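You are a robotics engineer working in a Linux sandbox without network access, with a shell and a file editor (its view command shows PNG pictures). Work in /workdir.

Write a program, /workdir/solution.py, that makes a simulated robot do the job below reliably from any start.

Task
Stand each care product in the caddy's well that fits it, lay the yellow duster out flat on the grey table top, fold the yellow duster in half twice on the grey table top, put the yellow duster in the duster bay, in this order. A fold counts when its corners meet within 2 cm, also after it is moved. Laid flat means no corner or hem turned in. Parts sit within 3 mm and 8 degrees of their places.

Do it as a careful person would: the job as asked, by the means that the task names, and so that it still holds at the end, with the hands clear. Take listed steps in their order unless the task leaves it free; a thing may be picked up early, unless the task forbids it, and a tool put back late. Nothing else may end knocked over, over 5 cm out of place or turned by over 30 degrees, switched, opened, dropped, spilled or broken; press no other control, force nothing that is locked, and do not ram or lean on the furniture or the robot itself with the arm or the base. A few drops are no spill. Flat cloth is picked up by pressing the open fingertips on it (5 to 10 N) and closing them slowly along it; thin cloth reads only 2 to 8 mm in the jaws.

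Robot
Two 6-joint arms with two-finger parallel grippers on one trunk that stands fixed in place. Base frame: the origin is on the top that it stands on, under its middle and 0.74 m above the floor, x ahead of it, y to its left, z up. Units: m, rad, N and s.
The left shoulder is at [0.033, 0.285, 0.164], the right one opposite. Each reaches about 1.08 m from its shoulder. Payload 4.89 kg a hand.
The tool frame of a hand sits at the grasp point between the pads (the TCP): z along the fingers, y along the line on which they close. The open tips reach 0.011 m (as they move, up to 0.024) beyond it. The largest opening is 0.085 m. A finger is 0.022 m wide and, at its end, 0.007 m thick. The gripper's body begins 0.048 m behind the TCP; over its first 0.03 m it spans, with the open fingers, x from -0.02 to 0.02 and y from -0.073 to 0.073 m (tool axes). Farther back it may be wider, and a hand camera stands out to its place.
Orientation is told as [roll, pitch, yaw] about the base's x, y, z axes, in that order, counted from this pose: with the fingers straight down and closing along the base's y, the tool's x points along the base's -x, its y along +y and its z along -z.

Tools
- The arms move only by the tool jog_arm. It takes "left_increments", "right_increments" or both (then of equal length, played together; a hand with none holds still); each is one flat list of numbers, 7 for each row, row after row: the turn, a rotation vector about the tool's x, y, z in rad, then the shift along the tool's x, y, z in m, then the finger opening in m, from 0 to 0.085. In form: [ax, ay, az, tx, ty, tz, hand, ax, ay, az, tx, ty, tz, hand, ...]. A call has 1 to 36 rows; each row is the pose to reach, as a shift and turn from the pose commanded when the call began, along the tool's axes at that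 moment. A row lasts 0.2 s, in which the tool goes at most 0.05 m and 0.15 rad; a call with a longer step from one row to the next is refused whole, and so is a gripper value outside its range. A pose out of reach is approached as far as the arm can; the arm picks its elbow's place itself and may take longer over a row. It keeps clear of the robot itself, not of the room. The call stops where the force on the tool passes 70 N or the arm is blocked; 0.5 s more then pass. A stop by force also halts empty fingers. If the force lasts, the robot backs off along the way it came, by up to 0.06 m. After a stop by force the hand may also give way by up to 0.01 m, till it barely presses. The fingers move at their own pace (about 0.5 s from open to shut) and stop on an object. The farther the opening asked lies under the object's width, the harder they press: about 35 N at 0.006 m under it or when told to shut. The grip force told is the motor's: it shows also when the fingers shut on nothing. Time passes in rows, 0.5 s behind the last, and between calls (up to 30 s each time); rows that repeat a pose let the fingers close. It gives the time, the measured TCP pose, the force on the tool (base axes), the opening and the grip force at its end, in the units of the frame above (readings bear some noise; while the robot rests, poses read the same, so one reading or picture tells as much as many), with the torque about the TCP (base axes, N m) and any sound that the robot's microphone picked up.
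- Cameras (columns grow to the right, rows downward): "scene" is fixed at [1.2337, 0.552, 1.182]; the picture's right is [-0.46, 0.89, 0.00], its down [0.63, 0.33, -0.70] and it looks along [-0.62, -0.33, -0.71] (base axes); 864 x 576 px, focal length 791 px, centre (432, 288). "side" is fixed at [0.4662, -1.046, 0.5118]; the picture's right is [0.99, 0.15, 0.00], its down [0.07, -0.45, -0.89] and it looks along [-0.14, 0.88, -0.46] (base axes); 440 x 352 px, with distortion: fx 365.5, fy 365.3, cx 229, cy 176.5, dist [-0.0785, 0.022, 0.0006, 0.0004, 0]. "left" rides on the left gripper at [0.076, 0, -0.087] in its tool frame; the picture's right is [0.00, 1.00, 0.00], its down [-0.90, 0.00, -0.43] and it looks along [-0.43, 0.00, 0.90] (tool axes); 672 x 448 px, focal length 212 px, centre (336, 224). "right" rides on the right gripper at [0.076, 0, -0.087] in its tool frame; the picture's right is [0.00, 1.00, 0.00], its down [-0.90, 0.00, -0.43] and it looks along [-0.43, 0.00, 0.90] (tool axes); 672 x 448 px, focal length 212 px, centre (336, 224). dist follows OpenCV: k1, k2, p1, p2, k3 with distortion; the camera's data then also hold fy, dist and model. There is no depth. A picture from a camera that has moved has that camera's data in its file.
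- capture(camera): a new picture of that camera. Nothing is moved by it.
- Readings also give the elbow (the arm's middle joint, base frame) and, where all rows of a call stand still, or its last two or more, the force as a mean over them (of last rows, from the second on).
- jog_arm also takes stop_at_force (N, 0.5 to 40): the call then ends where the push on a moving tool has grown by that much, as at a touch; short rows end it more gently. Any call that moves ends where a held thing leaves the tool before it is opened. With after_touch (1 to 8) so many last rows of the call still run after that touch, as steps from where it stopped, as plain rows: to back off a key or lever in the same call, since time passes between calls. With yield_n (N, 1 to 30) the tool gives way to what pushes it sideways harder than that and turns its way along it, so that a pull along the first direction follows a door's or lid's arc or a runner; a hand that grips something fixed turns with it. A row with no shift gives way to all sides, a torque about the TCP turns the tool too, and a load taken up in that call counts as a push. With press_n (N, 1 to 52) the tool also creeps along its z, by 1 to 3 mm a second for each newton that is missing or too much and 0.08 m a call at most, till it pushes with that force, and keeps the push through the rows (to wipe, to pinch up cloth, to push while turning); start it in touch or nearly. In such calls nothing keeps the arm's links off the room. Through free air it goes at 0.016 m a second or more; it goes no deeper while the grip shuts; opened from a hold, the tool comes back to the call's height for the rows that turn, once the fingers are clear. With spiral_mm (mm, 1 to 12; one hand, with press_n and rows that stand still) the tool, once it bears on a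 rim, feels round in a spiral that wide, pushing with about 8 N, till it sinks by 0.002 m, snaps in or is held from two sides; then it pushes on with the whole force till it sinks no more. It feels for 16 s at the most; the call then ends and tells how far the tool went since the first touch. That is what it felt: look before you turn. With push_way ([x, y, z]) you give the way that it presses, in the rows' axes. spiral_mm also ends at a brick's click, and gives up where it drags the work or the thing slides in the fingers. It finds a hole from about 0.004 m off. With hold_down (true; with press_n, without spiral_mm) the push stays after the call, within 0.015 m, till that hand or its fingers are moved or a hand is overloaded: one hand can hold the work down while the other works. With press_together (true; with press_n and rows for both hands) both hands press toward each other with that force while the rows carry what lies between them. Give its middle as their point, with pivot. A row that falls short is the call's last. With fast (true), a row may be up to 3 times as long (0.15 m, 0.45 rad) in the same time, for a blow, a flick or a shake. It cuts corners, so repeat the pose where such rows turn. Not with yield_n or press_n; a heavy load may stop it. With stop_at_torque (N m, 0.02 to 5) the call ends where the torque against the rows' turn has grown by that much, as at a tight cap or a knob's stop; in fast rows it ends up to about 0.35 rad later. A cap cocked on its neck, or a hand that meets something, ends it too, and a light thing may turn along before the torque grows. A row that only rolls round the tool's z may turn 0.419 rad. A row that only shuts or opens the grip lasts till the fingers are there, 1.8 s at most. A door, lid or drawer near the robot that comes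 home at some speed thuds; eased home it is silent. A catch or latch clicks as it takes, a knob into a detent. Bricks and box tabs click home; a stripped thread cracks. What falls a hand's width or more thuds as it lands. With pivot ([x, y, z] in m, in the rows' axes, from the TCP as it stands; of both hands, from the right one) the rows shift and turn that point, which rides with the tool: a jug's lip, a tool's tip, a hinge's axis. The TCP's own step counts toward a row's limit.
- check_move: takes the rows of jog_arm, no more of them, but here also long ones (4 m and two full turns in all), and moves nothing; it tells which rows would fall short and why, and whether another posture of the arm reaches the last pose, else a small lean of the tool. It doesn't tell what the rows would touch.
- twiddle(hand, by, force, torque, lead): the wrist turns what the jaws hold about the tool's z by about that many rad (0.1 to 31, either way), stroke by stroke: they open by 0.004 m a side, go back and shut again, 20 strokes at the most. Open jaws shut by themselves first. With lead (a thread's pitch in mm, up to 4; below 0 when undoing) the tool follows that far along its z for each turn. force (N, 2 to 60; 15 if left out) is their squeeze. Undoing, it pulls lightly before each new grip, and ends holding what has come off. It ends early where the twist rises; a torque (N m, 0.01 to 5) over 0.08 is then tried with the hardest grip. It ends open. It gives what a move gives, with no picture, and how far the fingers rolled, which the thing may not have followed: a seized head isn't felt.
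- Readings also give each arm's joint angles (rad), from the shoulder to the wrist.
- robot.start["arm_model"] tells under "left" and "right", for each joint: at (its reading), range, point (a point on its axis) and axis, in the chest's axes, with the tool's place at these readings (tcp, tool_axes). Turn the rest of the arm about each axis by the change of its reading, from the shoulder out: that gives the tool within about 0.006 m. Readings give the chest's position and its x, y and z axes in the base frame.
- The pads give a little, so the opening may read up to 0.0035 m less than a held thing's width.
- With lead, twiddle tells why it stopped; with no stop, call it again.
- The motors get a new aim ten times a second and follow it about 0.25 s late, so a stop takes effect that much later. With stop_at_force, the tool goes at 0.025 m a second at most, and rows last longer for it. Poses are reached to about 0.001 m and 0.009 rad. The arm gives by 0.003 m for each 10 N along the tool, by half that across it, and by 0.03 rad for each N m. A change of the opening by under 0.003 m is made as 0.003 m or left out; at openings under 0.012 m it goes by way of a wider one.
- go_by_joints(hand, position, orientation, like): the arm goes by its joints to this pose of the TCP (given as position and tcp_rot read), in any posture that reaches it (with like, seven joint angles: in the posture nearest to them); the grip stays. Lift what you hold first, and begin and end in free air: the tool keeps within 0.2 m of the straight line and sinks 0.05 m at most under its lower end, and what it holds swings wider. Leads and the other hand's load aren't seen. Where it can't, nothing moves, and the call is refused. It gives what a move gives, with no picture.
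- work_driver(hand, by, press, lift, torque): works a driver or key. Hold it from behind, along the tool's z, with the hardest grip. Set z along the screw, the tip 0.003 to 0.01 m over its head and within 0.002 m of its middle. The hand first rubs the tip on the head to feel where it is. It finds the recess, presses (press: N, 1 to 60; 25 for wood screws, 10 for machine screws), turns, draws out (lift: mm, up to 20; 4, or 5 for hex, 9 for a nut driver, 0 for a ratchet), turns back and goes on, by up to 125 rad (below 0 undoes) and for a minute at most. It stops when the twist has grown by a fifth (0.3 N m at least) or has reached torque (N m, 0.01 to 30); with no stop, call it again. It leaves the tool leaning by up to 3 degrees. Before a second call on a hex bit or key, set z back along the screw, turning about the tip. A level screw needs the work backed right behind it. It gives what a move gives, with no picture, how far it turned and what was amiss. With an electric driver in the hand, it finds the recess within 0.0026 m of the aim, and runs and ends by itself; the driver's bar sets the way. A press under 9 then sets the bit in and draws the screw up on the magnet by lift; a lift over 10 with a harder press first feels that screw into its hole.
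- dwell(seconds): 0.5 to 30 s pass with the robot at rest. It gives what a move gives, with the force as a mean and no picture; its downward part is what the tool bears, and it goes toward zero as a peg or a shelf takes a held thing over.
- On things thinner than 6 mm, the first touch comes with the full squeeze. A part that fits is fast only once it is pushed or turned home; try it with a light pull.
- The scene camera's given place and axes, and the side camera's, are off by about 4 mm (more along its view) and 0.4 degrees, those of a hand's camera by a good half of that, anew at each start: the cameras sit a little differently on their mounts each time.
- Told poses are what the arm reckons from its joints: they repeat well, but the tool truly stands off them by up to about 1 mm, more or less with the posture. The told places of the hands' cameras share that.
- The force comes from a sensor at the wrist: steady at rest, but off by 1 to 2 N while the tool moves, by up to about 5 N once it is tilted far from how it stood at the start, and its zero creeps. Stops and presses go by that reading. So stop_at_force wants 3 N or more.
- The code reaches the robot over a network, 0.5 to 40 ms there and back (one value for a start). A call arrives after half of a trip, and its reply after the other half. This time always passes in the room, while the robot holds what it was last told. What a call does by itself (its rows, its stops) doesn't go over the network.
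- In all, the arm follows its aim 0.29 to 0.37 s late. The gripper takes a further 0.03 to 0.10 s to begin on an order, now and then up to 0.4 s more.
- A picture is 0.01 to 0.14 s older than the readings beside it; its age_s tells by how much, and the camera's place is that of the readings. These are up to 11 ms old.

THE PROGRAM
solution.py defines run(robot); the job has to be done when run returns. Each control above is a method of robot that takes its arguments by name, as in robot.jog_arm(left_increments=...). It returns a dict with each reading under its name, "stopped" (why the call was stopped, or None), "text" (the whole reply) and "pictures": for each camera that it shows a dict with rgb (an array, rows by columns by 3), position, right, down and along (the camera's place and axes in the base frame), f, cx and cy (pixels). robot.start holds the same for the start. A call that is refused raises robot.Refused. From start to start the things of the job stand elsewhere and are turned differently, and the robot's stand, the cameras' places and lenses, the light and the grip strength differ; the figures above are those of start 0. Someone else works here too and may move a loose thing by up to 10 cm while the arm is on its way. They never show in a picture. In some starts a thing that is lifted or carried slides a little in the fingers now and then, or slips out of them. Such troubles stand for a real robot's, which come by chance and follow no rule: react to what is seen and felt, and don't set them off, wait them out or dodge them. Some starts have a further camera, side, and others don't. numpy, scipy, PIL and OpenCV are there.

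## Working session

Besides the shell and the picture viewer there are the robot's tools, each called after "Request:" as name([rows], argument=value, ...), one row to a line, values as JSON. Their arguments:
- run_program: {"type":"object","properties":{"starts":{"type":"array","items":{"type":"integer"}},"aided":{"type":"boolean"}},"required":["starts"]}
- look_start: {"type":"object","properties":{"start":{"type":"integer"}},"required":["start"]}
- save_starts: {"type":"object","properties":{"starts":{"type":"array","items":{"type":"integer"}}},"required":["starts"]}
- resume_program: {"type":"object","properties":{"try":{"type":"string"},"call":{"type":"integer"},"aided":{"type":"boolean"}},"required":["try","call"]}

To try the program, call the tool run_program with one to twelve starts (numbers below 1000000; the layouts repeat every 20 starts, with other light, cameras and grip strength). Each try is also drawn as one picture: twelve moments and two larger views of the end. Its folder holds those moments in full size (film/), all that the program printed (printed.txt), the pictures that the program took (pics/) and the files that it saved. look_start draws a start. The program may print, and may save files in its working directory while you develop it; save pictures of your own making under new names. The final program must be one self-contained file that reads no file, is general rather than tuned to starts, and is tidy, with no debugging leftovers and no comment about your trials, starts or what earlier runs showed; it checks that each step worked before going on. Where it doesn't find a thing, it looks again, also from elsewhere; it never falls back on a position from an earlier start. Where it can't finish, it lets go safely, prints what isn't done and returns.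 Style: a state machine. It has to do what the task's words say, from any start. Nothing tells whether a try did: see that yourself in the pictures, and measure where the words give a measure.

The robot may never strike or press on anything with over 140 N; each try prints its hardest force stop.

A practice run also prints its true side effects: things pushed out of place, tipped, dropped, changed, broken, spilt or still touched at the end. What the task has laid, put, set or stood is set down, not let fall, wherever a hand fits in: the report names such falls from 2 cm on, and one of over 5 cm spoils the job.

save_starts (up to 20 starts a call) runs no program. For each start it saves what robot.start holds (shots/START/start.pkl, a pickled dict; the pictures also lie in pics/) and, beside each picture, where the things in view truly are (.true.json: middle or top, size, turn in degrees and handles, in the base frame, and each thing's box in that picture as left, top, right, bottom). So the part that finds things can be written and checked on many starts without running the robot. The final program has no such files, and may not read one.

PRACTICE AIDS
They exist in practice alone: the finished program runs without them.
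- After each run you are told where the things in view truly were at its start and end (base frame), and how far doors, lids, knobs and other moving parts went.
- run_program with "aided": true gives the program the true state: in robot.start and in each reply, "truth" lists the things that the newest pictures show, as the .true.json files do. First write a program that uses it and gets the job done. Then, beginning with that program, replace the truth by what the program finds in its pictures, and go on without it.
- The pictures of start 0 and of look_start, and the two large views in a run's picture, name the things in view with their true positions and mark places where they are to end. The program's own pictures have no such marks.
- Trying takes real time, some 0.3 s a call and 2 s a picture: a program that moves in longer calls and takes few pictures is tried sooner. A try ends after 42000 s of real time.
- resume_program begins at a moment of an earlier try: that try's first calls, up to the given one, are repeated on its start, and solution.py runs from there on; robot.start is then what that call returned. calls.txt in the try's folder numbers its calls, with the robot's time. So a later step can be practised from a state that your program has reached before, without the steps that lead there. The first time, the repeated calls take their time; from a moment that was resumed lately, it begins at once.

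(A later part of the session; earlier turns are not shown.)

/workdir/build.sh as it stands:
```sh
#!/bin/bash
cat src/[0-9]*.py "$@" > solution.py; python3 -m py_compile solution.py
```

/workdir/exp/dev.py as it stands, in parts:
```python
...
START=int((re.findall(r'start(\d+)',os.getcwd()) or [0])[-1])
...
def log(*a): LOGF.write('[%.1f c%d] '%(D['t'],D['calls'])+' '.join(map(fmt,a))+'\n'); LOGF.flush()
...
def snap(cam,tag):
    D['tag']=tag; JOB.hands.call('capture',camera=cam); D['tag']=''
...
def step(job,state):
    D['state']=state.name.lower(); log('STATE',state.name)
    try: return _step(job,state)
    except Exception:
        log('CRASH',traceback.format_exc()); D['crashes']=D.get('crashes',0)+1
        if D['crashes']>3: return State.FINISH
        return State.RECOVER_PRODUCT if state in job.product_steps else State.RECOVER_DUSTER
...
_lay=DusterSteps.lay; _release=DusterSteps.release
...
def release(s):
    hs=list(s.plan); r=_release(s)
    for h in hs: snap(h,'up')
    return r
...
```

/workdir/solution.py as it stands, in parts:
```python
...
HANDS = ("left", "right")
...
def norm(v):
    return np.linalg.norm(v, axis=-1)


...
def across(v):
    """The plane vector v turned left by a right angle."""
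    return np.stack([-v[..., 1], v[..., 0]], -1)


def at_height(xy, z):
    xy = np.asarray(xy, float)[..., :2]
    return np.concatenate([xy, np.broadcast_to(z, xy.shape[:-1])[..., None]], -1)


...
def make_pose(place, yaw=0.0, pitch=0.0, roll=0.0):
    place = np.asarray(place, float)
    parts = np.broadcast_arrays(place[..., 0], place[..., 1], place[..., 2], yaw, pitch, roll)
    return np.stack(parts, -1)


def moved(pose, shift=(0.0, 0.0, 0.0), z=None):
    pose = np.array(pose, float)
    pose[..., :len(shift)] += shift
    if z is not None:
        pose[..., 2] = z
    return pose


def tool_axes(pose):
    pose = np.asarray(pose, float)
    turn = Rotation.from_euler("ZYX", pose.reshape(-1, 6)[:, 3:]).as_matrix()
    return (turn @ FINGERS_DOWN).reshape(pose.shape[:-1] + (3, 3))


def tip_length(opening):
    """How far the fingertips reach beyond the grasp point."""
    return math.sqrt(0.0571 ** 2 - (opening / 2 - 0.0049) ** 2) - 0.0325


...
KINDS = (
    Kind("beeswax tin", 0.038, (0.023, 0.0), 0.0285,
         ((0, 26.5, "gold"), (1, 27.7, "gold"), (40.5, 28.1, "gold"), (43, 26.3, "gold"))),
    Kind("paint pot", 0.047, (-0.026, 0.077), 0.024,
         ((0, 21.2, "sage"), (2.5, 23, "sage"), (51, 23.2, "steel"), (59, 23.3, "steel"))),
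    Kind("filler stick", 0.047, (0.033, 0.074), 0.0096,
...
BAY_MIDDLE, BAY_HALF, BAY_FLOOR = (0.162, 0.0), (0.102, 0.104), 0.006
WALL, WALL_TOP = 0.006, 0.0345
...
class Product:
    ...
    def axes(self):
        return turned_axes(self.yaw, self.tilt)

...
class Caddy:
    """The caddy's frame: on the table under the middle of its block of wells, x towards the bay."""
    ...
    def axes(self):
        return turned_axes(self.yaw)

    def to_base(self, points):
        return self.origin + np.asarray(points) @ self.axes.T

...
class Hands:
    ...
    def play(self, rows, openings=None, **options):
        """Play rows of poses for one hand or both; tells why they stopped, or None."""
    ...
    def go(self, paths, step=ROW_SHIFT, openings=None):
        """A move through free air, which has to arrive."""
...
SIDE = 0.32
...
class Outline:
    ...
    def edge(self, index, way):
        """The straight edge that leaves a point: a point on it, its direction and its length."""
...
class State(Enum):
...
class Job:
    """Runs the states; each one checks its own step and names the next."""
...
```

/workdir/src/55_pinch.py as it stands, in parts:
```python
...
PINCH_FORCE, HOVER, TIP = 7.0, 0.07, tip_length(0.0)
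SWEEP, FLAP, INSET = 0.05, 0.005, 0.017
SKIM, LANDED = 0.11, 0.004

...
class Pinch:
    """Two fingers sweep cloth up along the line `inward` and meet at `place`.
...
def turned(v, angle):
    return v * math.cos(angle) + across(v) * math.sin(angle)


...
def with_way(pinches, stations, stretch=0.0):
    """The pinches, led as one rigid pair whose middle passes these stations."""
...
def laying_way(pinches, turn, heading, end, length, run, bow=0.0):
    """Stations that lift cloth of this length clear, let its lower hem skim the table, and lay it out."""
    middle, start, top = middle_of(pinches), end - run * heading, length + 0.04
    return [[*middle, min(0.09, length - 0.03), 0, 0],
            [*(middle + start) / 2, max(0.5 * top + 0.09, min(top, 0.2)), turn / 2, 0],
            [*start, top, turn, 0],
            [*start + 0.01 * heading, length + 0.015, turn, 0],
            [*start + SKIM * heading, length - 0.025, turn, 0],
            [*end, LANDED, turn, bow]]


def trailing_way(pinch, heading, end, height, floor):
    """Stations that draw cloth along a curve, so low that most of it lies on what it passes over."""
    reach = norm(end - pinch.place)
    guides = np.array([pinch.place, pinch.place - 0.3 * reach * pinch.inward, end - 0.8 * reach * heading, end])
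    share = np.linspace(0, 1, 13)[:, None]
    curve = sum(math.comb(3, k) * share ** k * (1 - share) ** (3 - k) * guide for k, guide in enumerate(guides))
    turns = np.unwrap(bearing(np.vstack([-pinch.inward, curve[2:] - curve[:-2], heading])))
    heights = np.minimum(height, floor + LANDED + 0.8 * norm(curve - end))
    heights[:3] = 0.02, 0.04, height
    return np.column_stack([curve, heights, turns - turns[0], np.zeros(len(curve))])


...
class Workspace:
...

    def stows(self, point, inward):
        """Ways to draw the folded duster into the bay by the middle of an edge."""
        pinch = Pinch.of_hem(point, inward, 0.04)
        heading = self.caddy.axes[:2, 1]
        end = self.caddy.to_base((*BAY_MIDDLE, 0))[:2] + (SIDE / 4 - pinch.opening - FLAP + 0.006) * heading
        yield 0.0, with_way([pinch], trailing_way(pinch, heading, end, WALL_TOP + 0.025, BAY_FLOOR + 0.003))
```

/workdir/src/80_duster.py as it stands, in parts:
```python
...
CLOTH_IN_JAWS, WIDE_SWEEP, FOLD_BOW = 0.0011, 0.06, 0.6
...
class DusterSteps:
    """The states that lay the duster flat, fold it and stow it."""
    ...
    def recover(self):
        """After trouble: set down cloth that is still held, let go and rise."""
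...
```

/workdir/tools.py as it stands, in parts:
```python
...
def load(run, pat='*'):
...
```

```bash
cd /workdir && cat src/80_duster.py src/90_job.py; cat exp/v8.py
```

```text
# ---------------------------------------------------------------- the steps for the duster

CLOTH_IN_JAWS, WIDE_SWEEP, FOLD_BOW = 0.0011, 0.06, 0.6
VIEW_DISTANCES = (0.48, 0.40, 0.32)


def corner_likeness(corner):
    return min(corner.lengths.min(), 0.06) + 0.2 * min(corner.lengths.max(), 0.12) - 0.15 * abs(corner.angle - math.pi / 2)


def hem_flaws(outline, a, b):
    """How little the outline from one corner to another looks like a whole, clean hem."""
    along = unit(b.place - a.place)
    beyond = -((outline.points - a.place) @ across(along)).min()
    better, worse = sorted(abs(corner.angle - math.pi / 2) for corner in (a, b))
    bends = np.arccos(np.clip([a.edges[0] @ along, -b.edges[1] @ along], -1, 1))
    return (abs(norm(b.place - a.place) - SIDE) / 0.018 + better / 0.2 + worse / 0.5
            + max(beyond - 0.004, 0) / 0.012 + bends.sum() / 0.35)


class DusterSteps:
    """The states that lay the duster flat, fold it and stow it."""

    def __init__(self, hands, scene):
        self.hands, self.scene, self.map = hands, scene, TableMap()
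        self.outline = self.expected = self.plan = None
        self.tip = self.crease = None
        self.folds, self.stowed = 0, False
        self.moves = []

    @property
    def space(self):
        return Workspace(self.scene.table, self.scene.caddy)

    def find(self):
        """Look down on the duster until all of it is in view."""
        scene = self.scene
        places = [self.space.middle if self.expected is None else self.expected]
        places += [np.array(point) for point in ((0.36, -0.2), (0.36, 0.15), (0.40, 0.42), (0.36, -0.45))]
        distance, best = VIEW_DISTANCES[self.folds], None
        for _ in range(6):
            place = places.pop(0)
            picture = scene.look_at(at_height(np.maximum(place, (0.3, -0.45)), 0.0), distance)
            outline, distance = self.map.outline(picture, scene.caddy), VIEW_DISTANCES[0]
            if outline and outline.cut < 0.01 and norm(outline.middle - place) < 0.1:
                return outline
            if outline and best is None:
                places.insert(0, outline.middle)
            elif outline or not places:
                return outline or best
            best = outline or best
        return best

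    def inspect(self):
        """See how the duster lies, and choose what to do with it next."""
        self.hands.choose_parking(self.scene.things())
        outline = self.outline = self.find()
        if outline is None:
            raise Trouble("the duster was not found")
        self.expected = outline.middle
        if self.folds and not self.folded_well(outline):
            self.folds = 0
        if self.folds == 2:
            self.stowed = self.in_bay(outline)
            return State.FINISH if self.stowed else State.STOW
        if self.folds == 1 or self.lies_flat(outline):
            return State.FOLD
        return self.next_to_unfold(outline)

    def lies_flat(self, outline):
        return (outline.sides.min() > SIDE - 0.015 and outline.area > 0.96 * SIDE ** 2 and outline.dent < 0.008
                and self.scene.caddy.footprint(outline.points).min() > 0.005)

    def folded_well(self, outline):
        """Whether the outline is that of a half or a quarter whose corners meet."""
        wanted = SIDE / 2 * np.array([1, 1, 2, 2] if self.folds == 1 else [1, 1, 1, 1])
        off = np.sort(outline.sides) - wanted
        return -0.025 < off.min() and off.max() < 0.018 and outline.dent < 0.016

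    def in_bay(self, outline):
        caddy = self.scene.caddy
        local = (at_height(outline.points, 0.0) - caddy.origin) @ caddy.axes
        return bool((np.abs(local[:, :2] - BAY_MIDDLE) < BAY_HALF).all())

    def next_to_unfold(self, outline):
        share = outline.area / SIDE ** 2
        last, before = self.moves[-1] if self.moves else (None, 0.0)
        stuck = last is State.SPREAD and share < min(before + 0.03, 0.8)
        if not stuck and self.hems()[0][0] < (4.0 if share < 0.65 else 6.0 if share < 0.8 else 12.0):
            state = State.SPREAD
        elif last is State.HANG and self.tip is not None and norm(outline.points - self.tip).max() > 0.28:
            state = State.KITE
        else:
            state = State.HANG
        self.moves.append((state, share))
        return state

    def hems(self):
        """The pairs of corners as (flaws, first, second), the most hem-like first."""
        pairs = [(hem_flaws(self.outline, a, b), a, b) for a, b in itertools.permutations(self.outline.corners, 2)]
        return sorted(pairs, key=lambda pair: pair[0]) + [(np.inf, None, None)]

    def hang(self):
        """Lift the duster by one corner and lay it out lengthwise, which brings out a second corner."""
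        corners = sorted(self.outline.corners, key=lambda corner: -corner_likeness(corner))
        tries = sum(state is State.HANG for state, _ in self.moves)
        pinches = [Pinch.of_hem(corner.place, corner.inward, WIDE_SWEEP) for corner in corners]
        pinches += [Pinch.of_hem(point, self.outline.inward(point), WIDE_SWEEP) for point in self.outline.points[::60]]
        skipped = int(tries > 2 and tries % 2 == 1)
        self.tip = None
        self.carry([(cost + 3 * rank, ways) for rank, pinch in enumerate(pinches[skipped:])
                    for cost, ways in self.space.hangs(pinch)])
        self.tip = self.release()
        self.expected = self.tip + (0, 0.15)
        return State.INSPECT

    def kite(self):
        """Lift the duster by the corner that it hung from and by a point one hem's length from there."""
        outline = self.outline
        first = outline.points[np.argmin(norm(outline.points - self.tip - 0.03 * unit(self.tip - outline.middle)))]
        axis, reach = unit(outline.middle - first), norm(outline.points - first)
        aside = np.abs((outline.points - first) @ across(axis))
        second = outline.points[np.argmax(np.where(reach > min(0.29, reach.max() - 0.03), aside, -1))]
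        pinches = [Pinch.of_hem(point, outline.inward(point), WIDE_SWEEP) for point in (first, second)]
        body = across(unit(second - first))
        self.carry(list(self.space.spreads(pinches, (body, -body), SIDE - SWEEP)))
        self.expected = (self.space.middle[0], self.release()[1])
        return State.INSPECT

    def corner_pinch(self, corner, along, body):
        if corner.angle < 1.2:
            return Pinch.of_hem(corner.place, corner.inward)
        point = corner.place + INSET * along
        line = point + np.arange(-0.01, 0.04, 0.001)[:, None] * body
        return Pinch.of_hem(line[np.argmax(self.outline.distance(line) < 0)], body)

    def spread(self):
        """Lift the duster by both ends of a hem and lay it out."""
        options = []
        for flaws, a, b in self.hems()[:-1][:3]:
            along = unit(b.place - a.place)
            body = across(along)
            pinches = [self.corner_pinch(a, along, body), self.corner_pinch(b, -along, body)]
            options += [(cost + flaws, ways) for cost, ways in self.space.spreads(pinches, [body], SIDE - SWEEP - FLAP)]
        self.carry(options)
        self.expected = (self.space.middle[0], self.release()[1])
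        return State.INSPECT

    def fold(self):
        """Lift the duster by its middle line, so that the corners hang together, and lay it down double."""
        frame, options = self.outline.frame, []
        middles = (frame + np.roll(frame, -1, 0)) / 2
        headings = [((1, 0), 0), ((0, 1), 1), ((-1, 0), 1.5)] if self.folds == 0 else [((0, 1), 0), ((1, 0), 1.5)]
        for side in range(2):
            if self.outline.sides[side] > 0.75 * SIDE:
                for (heading, extra), bow in itertools.product(headings, (FOLD_BOW, FOLD_BOW / 2)):
                    ways = self.space.folds(middles[side::2], [heading], bow)
                    options += [(cost + extra + 2 * (FOLD_BOW - bow), pinches) for cost, pinches in ways]
        self.carry(options)
        pinch = next(iter(self.plan.values()))[0]
        self.crease = -turned(pinch.inward, pinch.way[-1, 3])
        self.expected = self.release() - 0.05 * self.crease
        self.folds += 1
        return State.INSPECT

    def stow(self):
        """Draw the duster into the bay by the middle of its second fold."""
        frame = self.outline.frame
        ends = np.array([frame, np.roll(frame, -1, 0)])
        inwards = across(unit(ends[1] - ends[0]))
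        side = np.argmin(inwards @ self.crease)
        self.carry(list(self.space.stows(ends[:, side].mean(0), inwards[side])))
        self.crease = self.scene.caddy.axes[:2, 1]
        self.expected = self.release() - 0.03 * self.crease
        return State.INSPECT

    def carry(self, options):
        """Pinch up the duster and take it along the way of the best of these options."""
        hands, things = self.hands, self.scene.things()
        plan = best_plan(hands, options, things)
        if not plan:
            raise Trouble("the duster cannot be reached")
        hands.arrange({hand: poses[0] for hand, (_, poses) in plan.items()}, things,
                      {hand: pinch.opening for hand, (pinch, _) in plan.items()})
        hand, (pinch, _) = next(iter(plan.items()))
        if not self.still_there(self.scene.see(hand), pinch.place):
            raise Trouble("the duster has been moved")
        self.plan = plan
        self.sweep()
        if not all(map(self.holds, plan)):
            raise Trouble("the duster was not pinched")
        hands.go({hand: poses[3:6] for hand, (_, poses) in plan.items()}, 0.04)
        if not any(map(self.holds, plan)):
            raise Trouble("the duster has slipped")
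        self.lay()

    def lay(self):
        self.hands.go({hand: poses[6:] for hand, (_, poses) in self.plan.items()}, 0.028)

    def still_there(self, picture, place):
        """Whether the cloth around a place still lies as its outline says."""
        points = place + spread_out(*2 * [np.arange(-0.09, 0.091, 0.01)])[:, :2]
        yellow, seen = self.map.yellow(picture, self.scene.caddy, points)
        outside = self.outline.distance(points)
        clear = seen & (np.abs(outside) > 0.008)
        return (yellow != (outside < 0))[clear].sum() <= 0.2 * clear.sum()

    def holds(self, hand):
        return self.hands.width(hand) > CLOTH_IN_JAWS

    def sweep(self):
        """Press the open fingertips on the cloth and close them slowly along it."""
        hands = self.hands
        shares = np.clip(np.arange(-1, 10) / 8, 0, 1)
        rows, openings = {}, {}
        for hand, (pinch, poses) in self.plan.items():
            openings[hand] = pinch.opening * (1 - shares)
            rows[hand] = poses[1] + shares[:, None] * (poses[2] - poses[1])
            short = TIP - np.array([tip_length(opening) for opening in openings[hand]])
            rows[hand][:, :3] += short[:, None] * tool_axes(poses[1])[:, 2] + 0.003 * UP
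        hands.go({hand: rows[hand][0] for hand in rows})
        hands.play(rows, openings, press_n=PINCH_FORCE)

    def release(self):
        """Open the fingers so that the gathered cloth can lie down, and draw them up; gives where they were."""
        hands, plan = self.hands, self.plan
        shares = np.array([0.25, 0.5, 0.75, 1.0, 1.0])
        rows, openings, away = {}, {}, {}
        for hand, (pinch, _) in plan.items():
            outward = -turned(pinch.inward, pinch.way[-1, 3])
            openings[hand] = shares * (pinch.opening if pinch.at_hem else 0.02)
            rows[hand] = np.array([moved(hands.aim[hand], pinch.at_hem * opening / 2 * outward) for opening in openings[hand]])
            away[hand] = moved(rows[hand][-1], -0.08 * tool_axes(rows[hand][-1])[:, 2])
        place = np.mean([hands.aim[hand][:2] for hand in plan], 0)
        hands.play(rows, openings)
        self.plan = None
        hands.go(away, 0.03)
        return place

    def recover(self):
        """After trouble: set down cloth that is still held, let go and rise."""
        hands = self.hands
        if self.plan:
            held = [hand for hand in self.plan if self.holds(hand) and hands.aim[hand][2] > TIP + 0.02]
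            if held:
                hands.move({hand: moved(hands.aim[hand], z=TIP + WALL_TOP + 0.005) for hand in held})
            hands.grip({hand: pinch.opening for hand, (pinch, _) in self.plan.items()})
        self.plan = None
        hands.rise(0.14)
        return State.INSPECT


# ---------------------------------------------------------------- the job


class State(Enum):
    SURVEY = auto()
    SEARCH = auto()
    CHOOSE = auto()
    PICK = auto()
    CARRY = auto()
    INSERT = auto()
    SET_DOWN = auto()
    CHECK_WELLS = auto()
    RECOVER_PRODUCT = auto()
    INSPECT = auto()
    HANG = auto()
    KITE = auto()
    SPREAD = auto()
    FOLD = auto()
    STOW = auto()
    RECOVER_DUSTER = auto()
    FINISH = auto()


class Job:
    """Runs the states; each one checks its own step and names the next."""

    VISITS = {State.SURVEY: 3, State.INSPECT: 45, State.RECOVER_PRODUCT: 25, State.RECOVER_DUSTER: 20}

    def __init__(self, robot):
        self.hands = Hands(robot)
        self.scene = Scene(self.hands)
        products = self.products = ProductSteps(self.hands, self.scene)
        duster = self.duster = DusterSteps(self.hands, self.scene)
        self.product_steps = {
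            State.SURVEY: products.survey, State.SEARCH: products.search, State.CHOOSE: products.choose,
            State.PICK: products.pick, State.CARRY: products.carry, State.INSERT: products.insert,
            State.SET_DOWN: products.set_down, State.CHECK_WELLS: products.check_wells,
            State.RECOVER_PRODUCT: products.recover}
        self.duster_steps = {
            State.INSPECT: duster.inspect, State.HANG: duster.hang, State.KITE: duster.kite,
            State.SPREAD: duster.spread, State.FOLD: duster.fold, State.STOW: duster.stow,
            State.RECOVER_DUSTER: duster.recover}

    def step(self, state):
        try:
            return {**self.product_steps, **self.duster_steps}[state]()
        except Trouble as trouble:
            print(f"{state.name.lower()}: {trouble}")
            return State.RECOVER_PRODUCT if state in self.product_steps else State.RECOVER_DUSTER

    def run(self):
        state, visits = State.SURVEY, Counter()
        while state is not State.FINISH and visits[state] < self.VISITS.get(state, 80):
            visits[state] += 1
            state = self.step(state)
        self.finish()

    def finish(self):
        """Leave the hands empty and clear, and say what is not done."""
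        hands, scene = self.hands, self.scene
        try:
            if self.products.grip:
                self.products.release_crooked(self.products.transfer.hand)
                hands.load = dict.fromkeys(HANDS)
            self.duster.recover()
            hands.arrange({}, scene.things())
        except Trouble as trouble:
            print(f"finish: {trouble}")
        undone = [f"the {kind.name} is not in its well" for kind in KINDS if kind not in scene.seated]
        if not self.duster.stowed:
            undone.append("the duster is not " + ("in its bay" if self.duster.folds == 2 else "folded and in its bay"))
        print("Not done: " + "; ".join(undone) if undone else "Done.")


def run(robot):
    Job(robot).run()
# variants of the release after a spread, and of the folds
VARS='ABCDEF'; X=dict(k=0,var=None)
_unfold=DusterSteps.next_to_unfold; _spread=DusterSteps.spread; _cp=DusterSteps.corner_pinch; _flat=DusterSteps.lies_flat
FOLD_BOW=(0.6,0.01,0.9)[START%3]
def lies_flat(s,o):
    f=_flat(s,o); log('FLAT?',f,'after',X['var'])
    if len(s.moves)>=13 and o.area<.9*SIDE**2: Job.VISITS[State.INSPECT]=0
    return (X['k']>=5 and f) or (X['k']>=7 and o.area>.93*SIDE**2)
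def spread(s):
    global LANDED,FLAP
    good=s.outline.area>.7*SIDE**2
    v=X['var']=VARS[(X['k']+START)%6] if good else 'B'; X['k']+=good; log('VARIANT',v,good)
    LANDED,FLAP={'A':(.002,.005),'B':(.008,.005),'C':(.018,.005),'D':(.004,.010),'E':(.016,.012),'F':(.008,.005)}[v]
    X['on']=v
    try: return _spread(s)
    finally: LANDED,FLAP=.004,.005; X['on']=None
def corner_pinch(s,k,along,body):
    return Pinch.of_hem(k.place,k.inward) if X.get('on')=='F' else _cp(s,k,along,body)
def release2(s):
    H=s.hands; v=X.get('on')
    if v not in ('D','E'): return release(s)
    out={h:-turned(p.inward,p.way[-1,3]) for h,(p,_) in s.plan.items()}; place=np.mean([H.aim[h][:2] for h in out],0)
    if v=='E':
        H.go({h:moved(H.aim[h],(*(-.016*out[h]),-.013)) for h in out},.01)
        H.play({h:np.array([moved(H.aim[h],f*.022*out[h]) for f in (0,0,.25,.5,.75,1)]) for h in out},press_n=3)
    f=np.clip(np.arange(-1,8)/6,0,1); w=.052
    H.play({h:np.array([moved(H.aim[h],(*(x*w/2*out[h]),tip_length(x*w)-TIP)) for x in f]) for h in out},{h:f*w for h in out},press_n=3)
    s.plan=None; H.go({h:moved(H.aim[h],(0,0,.08)) for h in out},.03)
    for h in out: snap(h,'up')
    return place
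_fw=DusterSteps.folded_well
def folded_well(s,o): log('FOLDED?',s.folds,_fw(s,o)); return True
_stow=DusterSteps.stow
def stow(s):
    X['stows']=X.get('stows',0)+1
    return _stow(s) if X['stows']<3 else State.FINISH
DusterSteps.lies_flat=lies_flat; DusterSteps.spread=spread; DusterSteps.corner_pinch=corner_pinch; DusterSteps.release=release2; DusterSteps.folded_well=folded_well; DusterSteps.stow=stow
```

```bash
cd /workdir && cat exp/dev.py exp/cdev.py seq.py caps.py tools.py vt.py
```

```text
# ======== development wrapper
import pickle, os, re, traceback
LOGF=open('log.txt','a'); TRUTH={}; D=dict(n=0,state='start',tag='',t=0.0,calls=0)
START=int((re.findall(r'start(\d+)',os.getcwd()) or [0])[-1])
def fmt(x):
    if isinstance(x,(np.ndarray,float,np.floating)): return str(np.round(x,4).tolist())
    if isinstance(x,Product): return '%s@%s y%.2f t%.2f'%(x.kind.name,fmt(x.origin),x.yaw,x.tilt)
    if isinstance(x,Kind): return x.name
    if isinstance(x,(list,tuple)): return '['+', '.join(map(fmt,x))+']'
    return str(x)
def log(*a): LOGF.write('[%.1f c%d] '%(D['t'],D['calls'])+' '.join(map(fmt,a))+'\n'); LOGF.flush()
def print(*a): log('PRINT',*a); __import__('builtins').print(*a)
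NAMES={'beeswax tin':'beeswax tin','paint pot':'touch-up paint pot','filler stick':'wax filler stick','scratch pen':'scratch pen','glue bottle':'glue bottle','oil bottle':'oak oil bottle','wax brush':'wax brush'}
_call=Hands.call
def call(H,name,**a):
    r=_call(H,name,**a); D['t']=H.reading['time']; D['calls']+=1
    for t in r.get('truth') or []: TRUTH[t['name']]=t
    if name=='capture':
        cam=a['camera']; p=dict(r['pictures'][cam]); D['n']+=1; tag=(D['state']+('_'+D['tag'] if D['tag'] else '')).replace(' ','_')
        arms=joined(*(whole(H.arm[h].body(H.pose(h),min(max(H.width(h),0),OPEN))) for h in HANDS))
        p.update(cam=cam,tag=tag,truth=dict(TRUTH),poses={h:H.pose(h) for h in HANDS},widths={h:H.width(h) for h in HANDS},time=D['t'],arms=arms,mount=JOB.scene.mounts.get(cam),marks=None)
        p['png']=cv2.imencode('.png',p.pop('rgb')[:,:,::-1])[1]
        pickle.dump(p,open('cap_%03d_%s.pkl'%(D['n'],tag),'wb')); log('  cap',D['n'],cam,tag)
    elif name=='jog_arm':
        hs=[h for h in HANDS if h+'_increments' in a]; o={k:v for k,v in a.items() if 'increments' not in k}
        log('  jog',len(a[hs[0]+'_increments'])//7,o or '',r['stopped'] or '',*[x for h in hs for x in (h[0],H.pose(h),'w',float(H.width(h)),'F',np.round(H.reading[h+'_wrist_force'],1))])
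    return r
Hands.call=call
def snap(cam,tag):
    D['tag']=tag; JOB.hands.call('capture',camera=cam); D['tag']=''
def traced_fn(owner,name,show):
    f=getattr(owner,name) if owner else globals()[name]
    def g(*a,**k):
        t=time.process_time(); r=f(*a,**k); s=show(r,*a)
        if s is not None: log(' ',name,'%.1fs'%(time.process_time()-t),*s)
        return r
    setattr(owner,name,g) if owner else globals().__setitem__(name,g)
def truth_of(kind):
    t=TRUTH.get(NAMES[kind.name]); return t and (t['centre'],t['foot_top_z'],t['tilt'])
traced_fn(Scene,'note',lambda r,s,p:(p,'true',truth_of(p.kind)))
traced_fn(Scene,'forget',lambda r,s,k:None)
traced_fn(Scene,'find',lambda r,s,*a:(a[1:],'missing',s.missing))
traced_fn(Scene,'refit_caddy',lambda r,s,*a:(r,s.caddy.origin,s.caddy.yaw))
traced_fn(None,'calibrate',lambda r,*a:(r[0].origin,r[1]*1000,r[2]))
traced_fn(None,'find_table',lambda r,*a:(r,))
traced_fn(None,'fit_held',lambda r,*a:(r[0],r[1],'true',truth_of(r[1].kind)))
traced_fn(None,'plan_transfer',lambda r,*a:(a[1].kind,r and (r.cost,r.hand,r.lean,r.pick,r.place)))
traced_fn(ProductSteps,'locate',lambda r,s,p,*a:(p,'->',r))
traced_fn(Scene,'review',lambda r,s,*a:('missing',s.missing) if s.missing else None)
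traced_fn(None,'best_plan',lambda r,*a:(r and [(h,p.place,p.inward,p.lean,q[2],q[-1]) for h,(p,q) in r.items()],))
traced_fn(DusterSteps,'still_there',lambda r,*a:None if r else (r,))
def show_outline(o,*a):
    d=TRUTH.get('yellow duster',{})
    if not o: return (None,)
    c=np.array(d.get('own_corners',np.zeros((4,3))))
    return ('area %.3f cut %.2f'%(o.area/SIDE**2,o.cut),'sides',(o.sides*1000).round(),'dent',round(o.dent*1000),'corners',[(k.place.round(3),round(math.degrees(k.angle))) for k in o.corners],'TRUE',d.get('lies_open'),d.get('top_z'),c,'pairs',(np.sort(norm(c[:,None]-c)[np.triu_indices(4,1)])*1000).round())
traced_fn(DusterSteps,'find',show_outline)
traced_fn(DusterSteps,'next_to_unfold',lambda r,s,*a:(r.name,[float(h[0]) for h in s.hems()[:3]]))
_step=Job.step
def step(job,state):
    D['state']=state.name.lower(); log('STATE',state.name)
    try: return _step(job,state)
    except Exception:
        log('CRASH',traceback.format_exc()); D['crashes']=D.get('crashes',0)+1
        if D['crashes']>3: return State.FINISH
        return State.RECOVER_PRODUCT if state in job.product_steps else State.RECOVER_DUSTER
Job.step=step
_lay=DusterSteps.lay; _release=DusterSteps.release
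def lay(s):
    snap('scene','hanging'); _lay(s)
    for h in s.plan: snap(h,'laid')
def release(s):
    hs=list(s.plan); r=_release(s)
    for h in hs: snap(h,'up')
    return r
DusterSteps.lay=lay; DusterSteps.release=release
def run(robot):
    global JOB
    for t in robot.start.get('truth') or []: TRUTH[t['name']]=t
    JOB=Job(robot); JOB.run(); D['state']='end'; snap('scene','')
import pickle, time, os, re, glob
LOGF=open('log.txt','a')
def log(H,*a):
    s=' '.join(['[%.1f]'%H.reading['time']]+[str(np.round(x,4).tolist() if isinstance(x,(np.ndarray,float)) else x) for x in a])
    LOGF.write(s+'\n'); LOGF.flush()
TRUTH={}; _n=[0]
def snap(H,cam,tag):
    r=H.call('capture',camera=cam); p=dict(r['pictures'][cam]); _n[0]+=1
    for t in r.get('truth') or []: TRUTH[t['name']]=t
    arms=joined(*(whole(H.arm[h].body(H.pose(h),min(max(H.width(h),0),OPEN))) for h in HANDS))
    p.update(cam=cam,tag=tag,truth=dict(TRUTH),poses={h:H.pose(h) for h in HANDS},widths={h:H.width(h) for h in HANDS},time=H.reading['time'],arms=arms)
    p['png']=cv2.imencode('.png',p['rgb'][:,:,::-1])[1]; q=dict(p); del q['rgb']
    pickle.dump(q,open('cap_%03d_%s.pkl'%(_n[0],tag.replace(' ','_')),'wb'))
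    d=TRUTH.get('yellow duster',{}); log(H,'snap',_n[0],cam,tag,d.get('own_corners'),d.get('lies_open'),d.get('top_z'))
    return p
class Wrapped:
    def __init__(s,robot):
        s.r=robot; s.Refused=robot.Refused; s.start=dict(robot.start)
        k=int(re.findall(r'start(\d+)',os.getcwd())[-1])
        o=pickle.load(open('/workdir/shots/%d/start.pkl'%(k%20),'rb'))
        for key in o:
            if key not in s.start: s.start[key]=o[key]
    def __getattr__(s,n): return getattr(s.r,n)
"""seq.py run starts first n res: the duster before each action, with the pinches that followed"""
import sys,glob,tools,cv2,numpy as np,re
pre=sys.argv[1]; starts=sys.argv[2].split(','); first=int(sys.argv[3]); n=int(sys.argv[4]); res=float(sys.argv[5]); cols=int(sys.argv[6]) if len(sys.argv)>6 else n
def actions(run):
    A=[]; last=None; state=None
    for l in open(run+'/log.txt'):
        m=re.search(r'cap (\d+) \w+ inspect',l)
        if m: last=int(m[1])
        if ' STATE ' in l: state=l.split()[-1]
        if state=='INSPECT' and re.search(r'\]   find ',l): A.append(dict(cap=last,line=l,pinch=[],state='',var='',note=''))
        if not A: continue
        if ' STATE ' in l and state not in('INSPECT','RECOVER_DUSTER') and not A[-1]['state']: A[-1]['state']=state
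        if 'VARIANT' in l: A[-1]['var']=l.split('VARIANT')[1].split()[0]
        if 'PRINT' in l: A[-1]['note']='!'
        if 'best_plan' in l and 'None' not in l: A[-1]['pinch']=eval(l.split('s ',1)[1].replace('left','"l"').replace('right','"r"'))
    return A
if __name__=='__main__':
  ims=[];lab=[]
  for s in starts:
    run=f'runs/{pre}_start{s}'; A=actions(run); A=A[first:][:n]; cs={int(c['file'].split('cap_')[1][:3]):c for c in tools.caps(run,'inspect')}
    for a in A:
        c=cs[a['cap']]; d=c['truth']['yellow duster']; m=np.array(d['centre']); x0,y0=m[0]-.215,m[1]-.25
        T=tools.rect(c,x0,x0+.43,y0,y0+.50,.002,res).copy(); U=lambda p:tuple(np.array([(p[1]-y0)/res,(p[0]-x0)/res]).round().astype(int))
        for i,p in enumerate(d['own_corners']): cv2.circle(T,U(p),2,(0,0,255),-1); cv2.putText(T,str(i),tuple(np.add(U(p),3)),0,.4,(0,0,255),1)
        for h,p,w,*_ in a['pinch']: cv2.line(T,U(p),U(np.subtract(p,np.multiply(w,.05))),(255,0,0),2)
        ims.append(T); lab.append('%s#%d %.2f %s%s%s'%(s,a['cap'],d['lies_open'],a['state'][:2],a['var'],a['note']))
    for _ in range(n-len(A)): ims.append(np.zeros((9,9,3),'u1')); lab.append('')
  tools.grid(ims,cols,'v/g.png',lab,1)
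"""caps.py cols scale run:a-b ... : captures with true duster corners"""
import sys,glob,tools,cv2,numpy as np,pickle
ims=[];lab=[]
for spec in sys.argv[3:]:
    run,rng=spec.split(':'); ns=[n for r in rng.split(',') for n in range(int(r.split('-')[0]),int(r.split('-')[-1])+1)]
    for n in ns:
      for f in glob.glob('runs/%s/cap_%03d_*.pkl'%(run.replace('_','_start'),n)):
        c=pickle.load(open(f,'rb')); im=cv2.imdecode(c['png'],1)[:,:,::-1].copy(); d=c['truth'].get('yellow duster'); s=float(sys.argv[2])
        if c['cam']=='scene': m=tools.proj(c,np.add(d['centre'],(0,0,.02))); k=1.15
        elif 'inspect' in c['tag']: m=tools.proj(c,d['centre']); k=1.0
        else: m=np.array([336,215]); k=.8
        k*=s; W,H=int(300*s),int(230*s); A=np.array([[k,0,W/2-k*m[0]],[0,k,H/2-k*m[1]]]); im=cv2.warpAffine(im,A,(W,H),flags=cv2.INTER_CUBIC)
        for i,p in enumerate(d['own_corners']):
            if (np.array(p)-c['position'])@c['along']>0.01:
                u=(A@np.r_[tools.proj(c,p),1]).round().astype(int); cv2.circle(im,tuple(u),2,(0,0,255),-1); cv2.putText(im,str(i),tuple(u+3),0,.45,(0,0,255),1)
        ims.append(im); lab.append('%s#%d %s %s'%(run[4:],n,c['tag'],c['cam'][0]))
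tools.grid(ims,int(sys.argv[1]),'v/g.png',lab,1)
import pickle, glob, json, cv2, numpy as np, os, sys
def load(run, pat='*'):
    out=[]
    for f in sorted(glob.glob(f'{run}/pics/{pat}.json')):
        if 'true' in f: continue
        c=json.load(open(f))
        for k in ('position','right','down','along'): c[k]=np.array(c[k])
        c['rgb']=cv2.imread(f[:-5]+'.png')[:,:,::-1].copy(); c['name']=os.path.basename(f)[:-5]
        out.append(c)
    return out
def grid(ims,cols,path,labels=None,scale=1.0,bgr=False):
    ims=[(i if i.ndim==3 else cv2.cvtColor(i.astype('u1'),cv2.COLOR_GRAY2BGR)) for i in ims]
    ims=[np.ascontiguousarray(i if bgr else i[:,:,::-1]).copy() for i in ims]
    if scale!=1: ims=[cv2.resize(i,None,fx=scale,fy=scale,interpolation=cv2.INTER_AREA if scale<1 else cv2.INTER_CUBIC) for i in ims]
    h=max(i.shape[0] for i in ims); w=max(i.shape[1] for i in ims)
    rows=(len(ims)+cols-1)//cols
    G=np.zeros((rows*h,cols*w,3),'u1')
    for k,i in enumerate(ims):
        if labels: cv2.putText(i,str(labels[k]),(4,16),0,.5,(0,0,255),1,cv2.LINE_AA)
        G[k//cols*h:k//cols*h+i.shape[0],k%cols*w:k%cols*w+i.shape[1]]=i
    cv2.imwrite(path,G)
if __name__=='__main__':
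    run=sorted(glob.glob('runs/'+sys.argv[1]+'*'))[0]
    sel=sys.argv[2] if len(sys.argv)>2 else '*'
    cs=[c for s in sel.split(',') for c in load(run,s)]
    cs=[c for c in cs if not c['name'].startswith('000') or sel!='*']
    cs.sort(key=lambda c:c['name'])
    sc=float(sys.argv[3]) if len(sys.argv)>3 else 1; cols=int(sys.argv[4]) if len(sys.argv)>4 else 3
    ims=[c['rgb'] if c['rgb'].shape[1]==672 else cv2.resize(c['rgb'],(672,448),interpolation=cv2.INTER_AREA) for c in cs]
    grid(ims,cols,'v/g.png',[c['name'] for c in cs],sc)
def proj(c,P):
    Q=np.asarray(P,float)-c['position']; z=Q@c['along']
    return np.stack([c['cx']+c['f']*(Q@c['right'])/z-.5,c['cy']+c['f']*(Q@c['down'])/z-.5],-1)
def rect(c,x0,x1,y0,y1,z,res):
    X,Y=np.meshgrid(np.arange(x0,x1,res),np.arange(y0,y1,res),indexing='ij')
    uv=proj(c,np.stack([X,Y,0*X+z],-1)).astype('f4')
    return cv2.remap(c['rgb'],uv[...,0],uv[...,1],cv2.INTER_CUBIC)
def caps(run,pat='*'):
    out=[]
    for f in sorted(glob.glob(f'{run}/cap_*_{pat}.pkl')):
        c=pickle.load(open(f,'rb')); c['rgb']=cv2.imdecode(c['png'],1)[:,:,::-1].copy(); c['file']=f; out.append(c)
    return out
"""offline helpers for vision tests"""
import glob,pickle,cv2,numpy as np,sys,time,math,tools
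src=''.join(open(f).read() for f in sorted(glob.glob('/workdir/src/[0-4]*.py')))
exec(compile(src,'src','exec'),globals())
NAMES={'beeswax tin':'beeswax tin','paint pot':'touch-up paint pot','filler stick':'wax filler stick','scratch pen':'scratch pen','glue bottle':'glue bottle','oil bottle':'oak oil bottle','wax brush':'wax brush'}
_s=pickle.load(open('/workdir/shots/0/start.pkl','rb')); ARM={h:Arm(_s,h) for h in HANDS}
def pic(c,mount=np.zeros(6)):
    arms=c.get('arms') or joined(*(whole(ARM[h].body(c['poses'][h],min(max(c['widths'][h],0),OPEN))) for h in HANDS))
    p=Picture(c,arms,mount); p.c=c; return p
def true_caddy(c):
    t=c['truth']['oak caddy']; y=math.radians(t['yaw']-90)
    return Caddy(at_height(np.array(t['centre'][:2])-.105*direction(y),0.),y)
def true_product(c,k):
    t=c['truth'][NAMES[k.name]]
    return Product(k,at_height(t['centre'],t['foot_top_z'][0]),math.radians(t['yaw']))
def draw(p,things,box=None,s=3,others=()):
    im=cv2.resize(p.c['rgb'],None,fx=s,fy=s,interpolation=cv2.INTER_CUBIC); U=[]
    for t in things:
        pts,n,px,l,cl=nearest_edges(p,t,others,1.5); u=p.project(t.origin+pts@t.axes.T); U.append(u)
        for a in u: cv2.circle(im,tuple(np.round(((a+.5)*s-.5)*8).astype(int)),8,(0,255,0),-1,cv2.LINE_AA,3)
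    if box:
        m=np.concatenate(U); m=(m.min(0)+m.max(0))/2 if len(m) else np.array([336,224]); im=cv2.getRectSubPix(im,(box*s,box*s),tuple(map(float,m*s)))
    return im
RUNS=sorted(glob.glob('/workdir/runs/004_start*'),key=lambda r:int(r.split('start')[1]))
np.set_printoptions(precision=2,suppress=True,linewidth=170)
```

```bash
cd /workdir && python3 seq.py 008 1,19,5 0 10 0.0022 10 && grep -n "VARIANT\|FLAT?" runs/008_start1/log.txt | head -30; sed -n 215,230p runs/008_start1/calls.txt | cut -c1-150
```

```text
268:[222.3 c134] FLAT? False after None
287:[243.7 c147] FLAT? False after None
308:[269.1 c162] FLAT? False after None
311:[269.1 c162] VARIANT B True
330:[291.5 c177] FLAT? False after B
333:[291.5 c177] VARIANT C True
352:[313.7 c192] FLAT? False after C
355:[313.7 c192] VARIANT D True
374:[336.9 c207] FLAT? False after D
377:[336.9 c207] VARIANT E True
398:[363.3 c224] FLAT? True after E
401:[363.3 c224] VARIANT F True
420:[387.7 c239] FLAT? False after F
423:[387.7 c239] VARIANT A True
442:[410.5 c254] FLAT? False after A
445:[410.5 c254] VARIANT B True
464:[433.0 c269] FLAT? False after B
467:[433.0 c269] VARIANT C True
486:[456.1 c284] FLAT? False after C
489:[456.1 c284] VARIANT D True
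508:[480.0 c299] FLAT? False after D
527:[504.2 c312] FLAT? False after D
548:[529.6 c327] FLAT? False after D
215 352.9 s capture
216 352.9 s capture
217 354.2 s jog_arm
218 356.1 s jog_arm
219 358.5 s jog_arm
220 359.8 s jog_arm
221 359.8 s capture
222 359.9 s capture
223 363.3 s jog_arm
224 363.6 s capture
225 368.0 s jog_arm
226 368.2 s capture
227 369.4 s jog_arm
228 372.2 s jog_arm
229 377.2 s jog_arm
230 377.2 s capture
```

View /workdir/v/g.png

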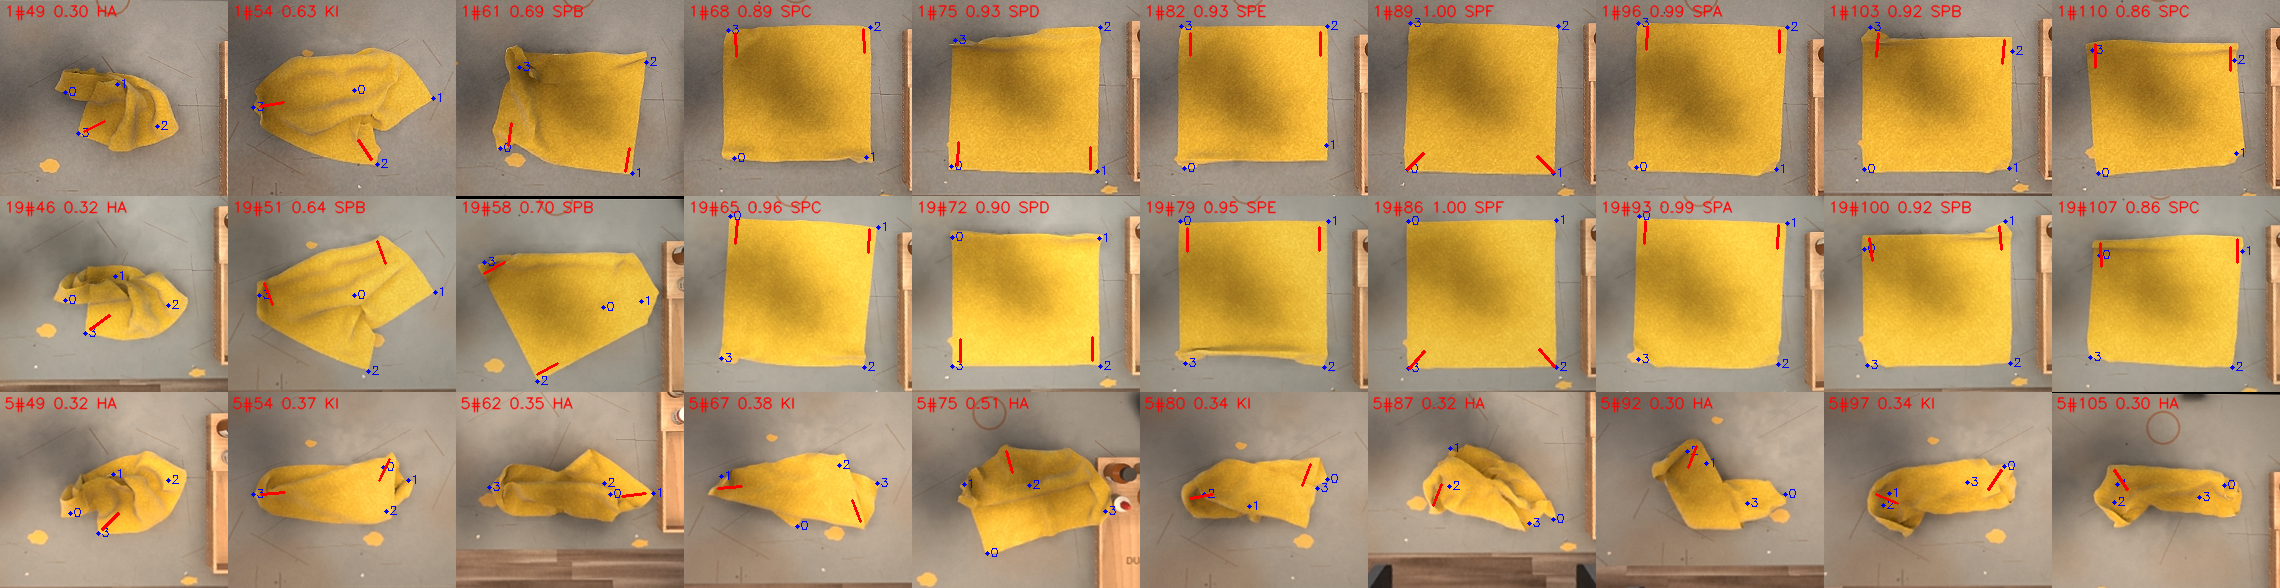

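```bash
cd /workdir && python3 - <<'E'
import re
p='src/55_pinch.py'; s=open(p).read()
s=s.replace("SWEEP, FLAP, INSET = 0.05, 0.005, 0.017\nSKIM, LANDED = 0.11, 0.004","SWEEP, FLAP, INSET = 0.05, 0.012, 0.017\nSKIM, LANDED, HEM_LANDED = 0.11, 0.004, 0.016")
s=s.replace("            [*end, LANDED, turn, bow]]","            [*end, HEM_LANDED if pinches[0].at_hem else LANDED, turn, bow]]")
s=s.replace('''def trailing_way(pinch, heading, end, height, floor):
    """Stations that draw cloth along a curve, so low that most of it lies on what it passes over."""
    reach = norm(end - pinch.place)
    guides = np.array([pinch.place, pinch.place - 0.3 * reach * pinch.inward, end - 0.8 * reach * heading, end])''','''def trailing_way(start, outward, heading, end, height, floor):
    """Stations that draw cloth along a curve, so low that most of it lies on what it passes over."""
    reach = norm(end - start)
    guides = np.array([start, start + 0.3 * reach * outward, end - 0.8 * reach * heading, end])''')
s=s.replace("np.vstack([-pinch.inward, curve[2:]","np.vstack([outward, curve[2:]")
a=s.index("    def stows(self")
s=s[:a]+'''    def stows(self, point, inward):
        """Ways to draw the folded duster into the bay by the middle of an edge."""
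        pinch = Pinch(point + STOW_INSET * inward, across(inward), STOW_SWEEP, at_hem=False)
        heading = self.caddy.axes[:2, 1]
        end = self.caddy.to_base((*BAY_MIDDLE, 0))[:2] + (SIDE / 4 - STOW_INSET + 0.003) * heading
        yield 0.0, with_way([pinch], trailing_way(pinch.place, -inward, heading, end, WALL_TOP + 0.025, BAY_FLOOR + 0.003))


'''
s=s.replace("SKIM, LANDED,","STOW_SWEEP, STOW_INSET = 0.05, 0.016\nSKIM, LANDED,",1)
open(p,'w').write(s)

p='src/80_duster.py'; s=open(p).read()
a=s.index("    def release(self):"); b=s.index("    def recover(self):")
s=s[:a]+'''    def outward(self, hand):
        pinch = self.plan[hand][0]
        return -turned(pinch.inward, pinch.way[-1, 3])

    def release_hem(self):
        """Tuck the held hem's flap forward, and stroke the gathered cloth out flat as the fingers open."""
        hands, outward = self.hands, {hand: self.outward(hand) for hand in self.plan}
        hands.go({hand: moved(hands.aim[hand], (*-0.016 * outward[hand], -0.013)) for hand in outward}, 0.01)
        shares = np.array([0, 0, 0.25, 0.5, 0.75, 1])[:, None]
        hands.play({hand: hands.aim[hand] + shares * make_pose(at_height(0.022 * outward[hand], 0.0)) for hand in outward},
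                   press_n=STROKE_FORCE)
        return self.stroke_open({hand: 0.5 * way for hand, way in outward.items()})

    def stroke_open(self, drifts):
        """Open the fingers as far as they swept, pressing lightly; each hand drifts by this share of the opening."""
        hands, rows, openings = self.hands, {}, {}
        for hand, drift in drifts.items():
            openings[hand] = np.clip(np.arange(-1, 8) / 6, 0, 1) * (self.plan[hand][0].opening + 0.002)
            rows[hand] = np.array([moved(hands.aim[hand], (*opening * drift, tip_length(opening) - TIP))
                                   for opening in openings[hand]])
        hands.play(rows, openings, press_n=STROKE_FORCE)
        return self.withdraw()

    def release_fold(self):
        hands = self.hands
        hands.play({hand: [hands.aim[hand]] * 4 for hand in self.plan}, dict.fromkeys(self.plan, (0.01, 0.015, 0.02, 0.02)))
        return self.withdraw()

    def withdraw(self):
        """Draw the open hands back along their fingers; gives the point between them."""
        hands, aims = self.hands, {hand: self.hands.aim[hand] for hand in self.plan}
        self.plan = None
        hands.go({hand: moved(aim, -0.08 * tool_axes(aim)[:, 2]) for hand, aim in aims.items()}, 0.03)
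        return np.mean(list(aims.values()), 0)[:2]

'''+s[b:]
s=s.replace("self.tip = self.release()","self.tip = self.release_hem()").replace("self.release()[1])","self.release_hem()[1])")
s=s.replace('''        pinch = next(iter(self.plan.values()))[0]
        self.crease = -turned(pinch.inward, pinch.way[-1, 3])
        self.expected = self.release() - 0.05''','''        self.crease = self.outward(next(iter(self.plan)))
        self.expected = self.release_fold() - 0.05''')
s=s.replace("self.expected = self.release() - 0.03 * self.crease","self.expected = self.stroke_open(dict.fromkeys(self.plan, np.zeros(2))) - 0.06 * self.crease")
s=s.replace("CLOTH_IN_JAWS, WIDE_SWEEP, FOLD_BOW = 0.0011, 0.06, 0.6","CLOTH_IN_JAWS, WIDE_SWEEP, FOLD_BOW, STROKE_FORCE = 0.0011, 0.06, 0.6, 3.0")
open(p,'w').write(s)

p='exp/dev.py'; s=open(p).read()
a=s.index("_lay=DusterSteps.lay"); b=s.index("def run(robot)")
s=s[:a]+'''_lay=DusterSteps.lay; _withdraw=DusterSteps.withdraw
def lay(s):
    snap('scene','hanging'); _lay(s)
    for h in s.plan: snap(h,'laid')
def withdraw(s):
    hs=list(s.plan); r=_withdraw(s)
    for h in hs: snap(h,'up')
    return r
DusterSteps.lay=lay; DusterSteps.withdraw=withdraw
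'''+s[b:]
open(p,'w').write(s)
E
cat > exp/res.py <<'E'
# resume harness: SRC names the run that tells caddy, table and mounts
import glob
class Wrapped:
    def __init__(s,robot):
        s.r=robot; s.Refused=robot.Refused; s.start=dict(robot.start)
        o=pickle.load(open('/workdir/shots/%d/start.pkl'%(START%20),'rb'))
        for key in o:
            if key not in s.start: s.start[key]=o[key]
    def __getattr__(s,n): return getattr(s.r,n)
def restore(robot,src,folds=0,crease=None,expected=None):
    global JOB
    JOB=Job(Wrapped(robot)); sc=JOB.scene; L=open('/workdir/runs/%s/log.txt'%src).read().splitlines()
    t=[l for l in L if ' find_table ' in l][-1]; sc.table=np.array(eval(t[t.index('[['):]))
    t=[l for l in L if 'refit_caddy' in l][-1].split('s ',1)[1].split(' ',1)[1]; sc.caddy=Caddy(np.array(eval(t[:t.index(']')+1])),float(t.split()[-1]))
    for f in sorted(glob.glob('/workdir/runs/%s/cap_*.pkl'%src))[20:60]:
        c=pickle.load(open(f,'rb'))
        if c['cam'] in HANDS: sc.mounts[c['cam']]=c['mount']
    sc.seated=list(KINDS); d=JOB.duster; d.folds=folds; d.crease=None if crease is None else np.array(crease,float); d.expected=expected
    D['t']=JOB.hands.reading['time']; log('RESTORED',sc.caddy.origin,sc.caddy.yaw,sc.table,sc.mounts)
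    return JOB
def go_on(state,until=99):
    for _ in range(until):
        if state is State.FINISH: break
        state=JOB.step(state)
    return state
def side(tag):
    for cam in ('scene','side'):
        try: snap(cam,tag)
        except Trouble: D['tag']=''
E
cat > exp/f1.py <<'E'
_fw=DusterSteps.folded_well
def folded_well(s,o): log('FOLDED?',s.folds,_fw(s,o)); return True
DusterSteps.folded_well=folded_well
def lay(s):
    side('hanging'); H=s.hands
    for h in s.plan: snap(h,'hanging')
    _lay(s); side('laid')
    for h in s.plan: snap(h,'laid')
DusterSteps.lay=lay
def run(robot):
    restore(robot,'008_start1'); go_on(State.INSPECT,7); D['state']='end'; side('')
E
./build.sh exp/dev.py exp/res.py exp/f1.py && python3 lint.py solution.py | grep -v "unused local" | head
```

```text
undefined JOB in call
undefined JOB in snap
undefined JOB in run
undefined JOB in restore
undefined JOB in go_on
unused globals []
unused methods []
long lines [812, 982, 1191, 1390, 1420, 1547, 1570, 1689, 1863, 2087, 2103, 2216, 2222, 2224, 2229, 2259, 2297, 2301]
```

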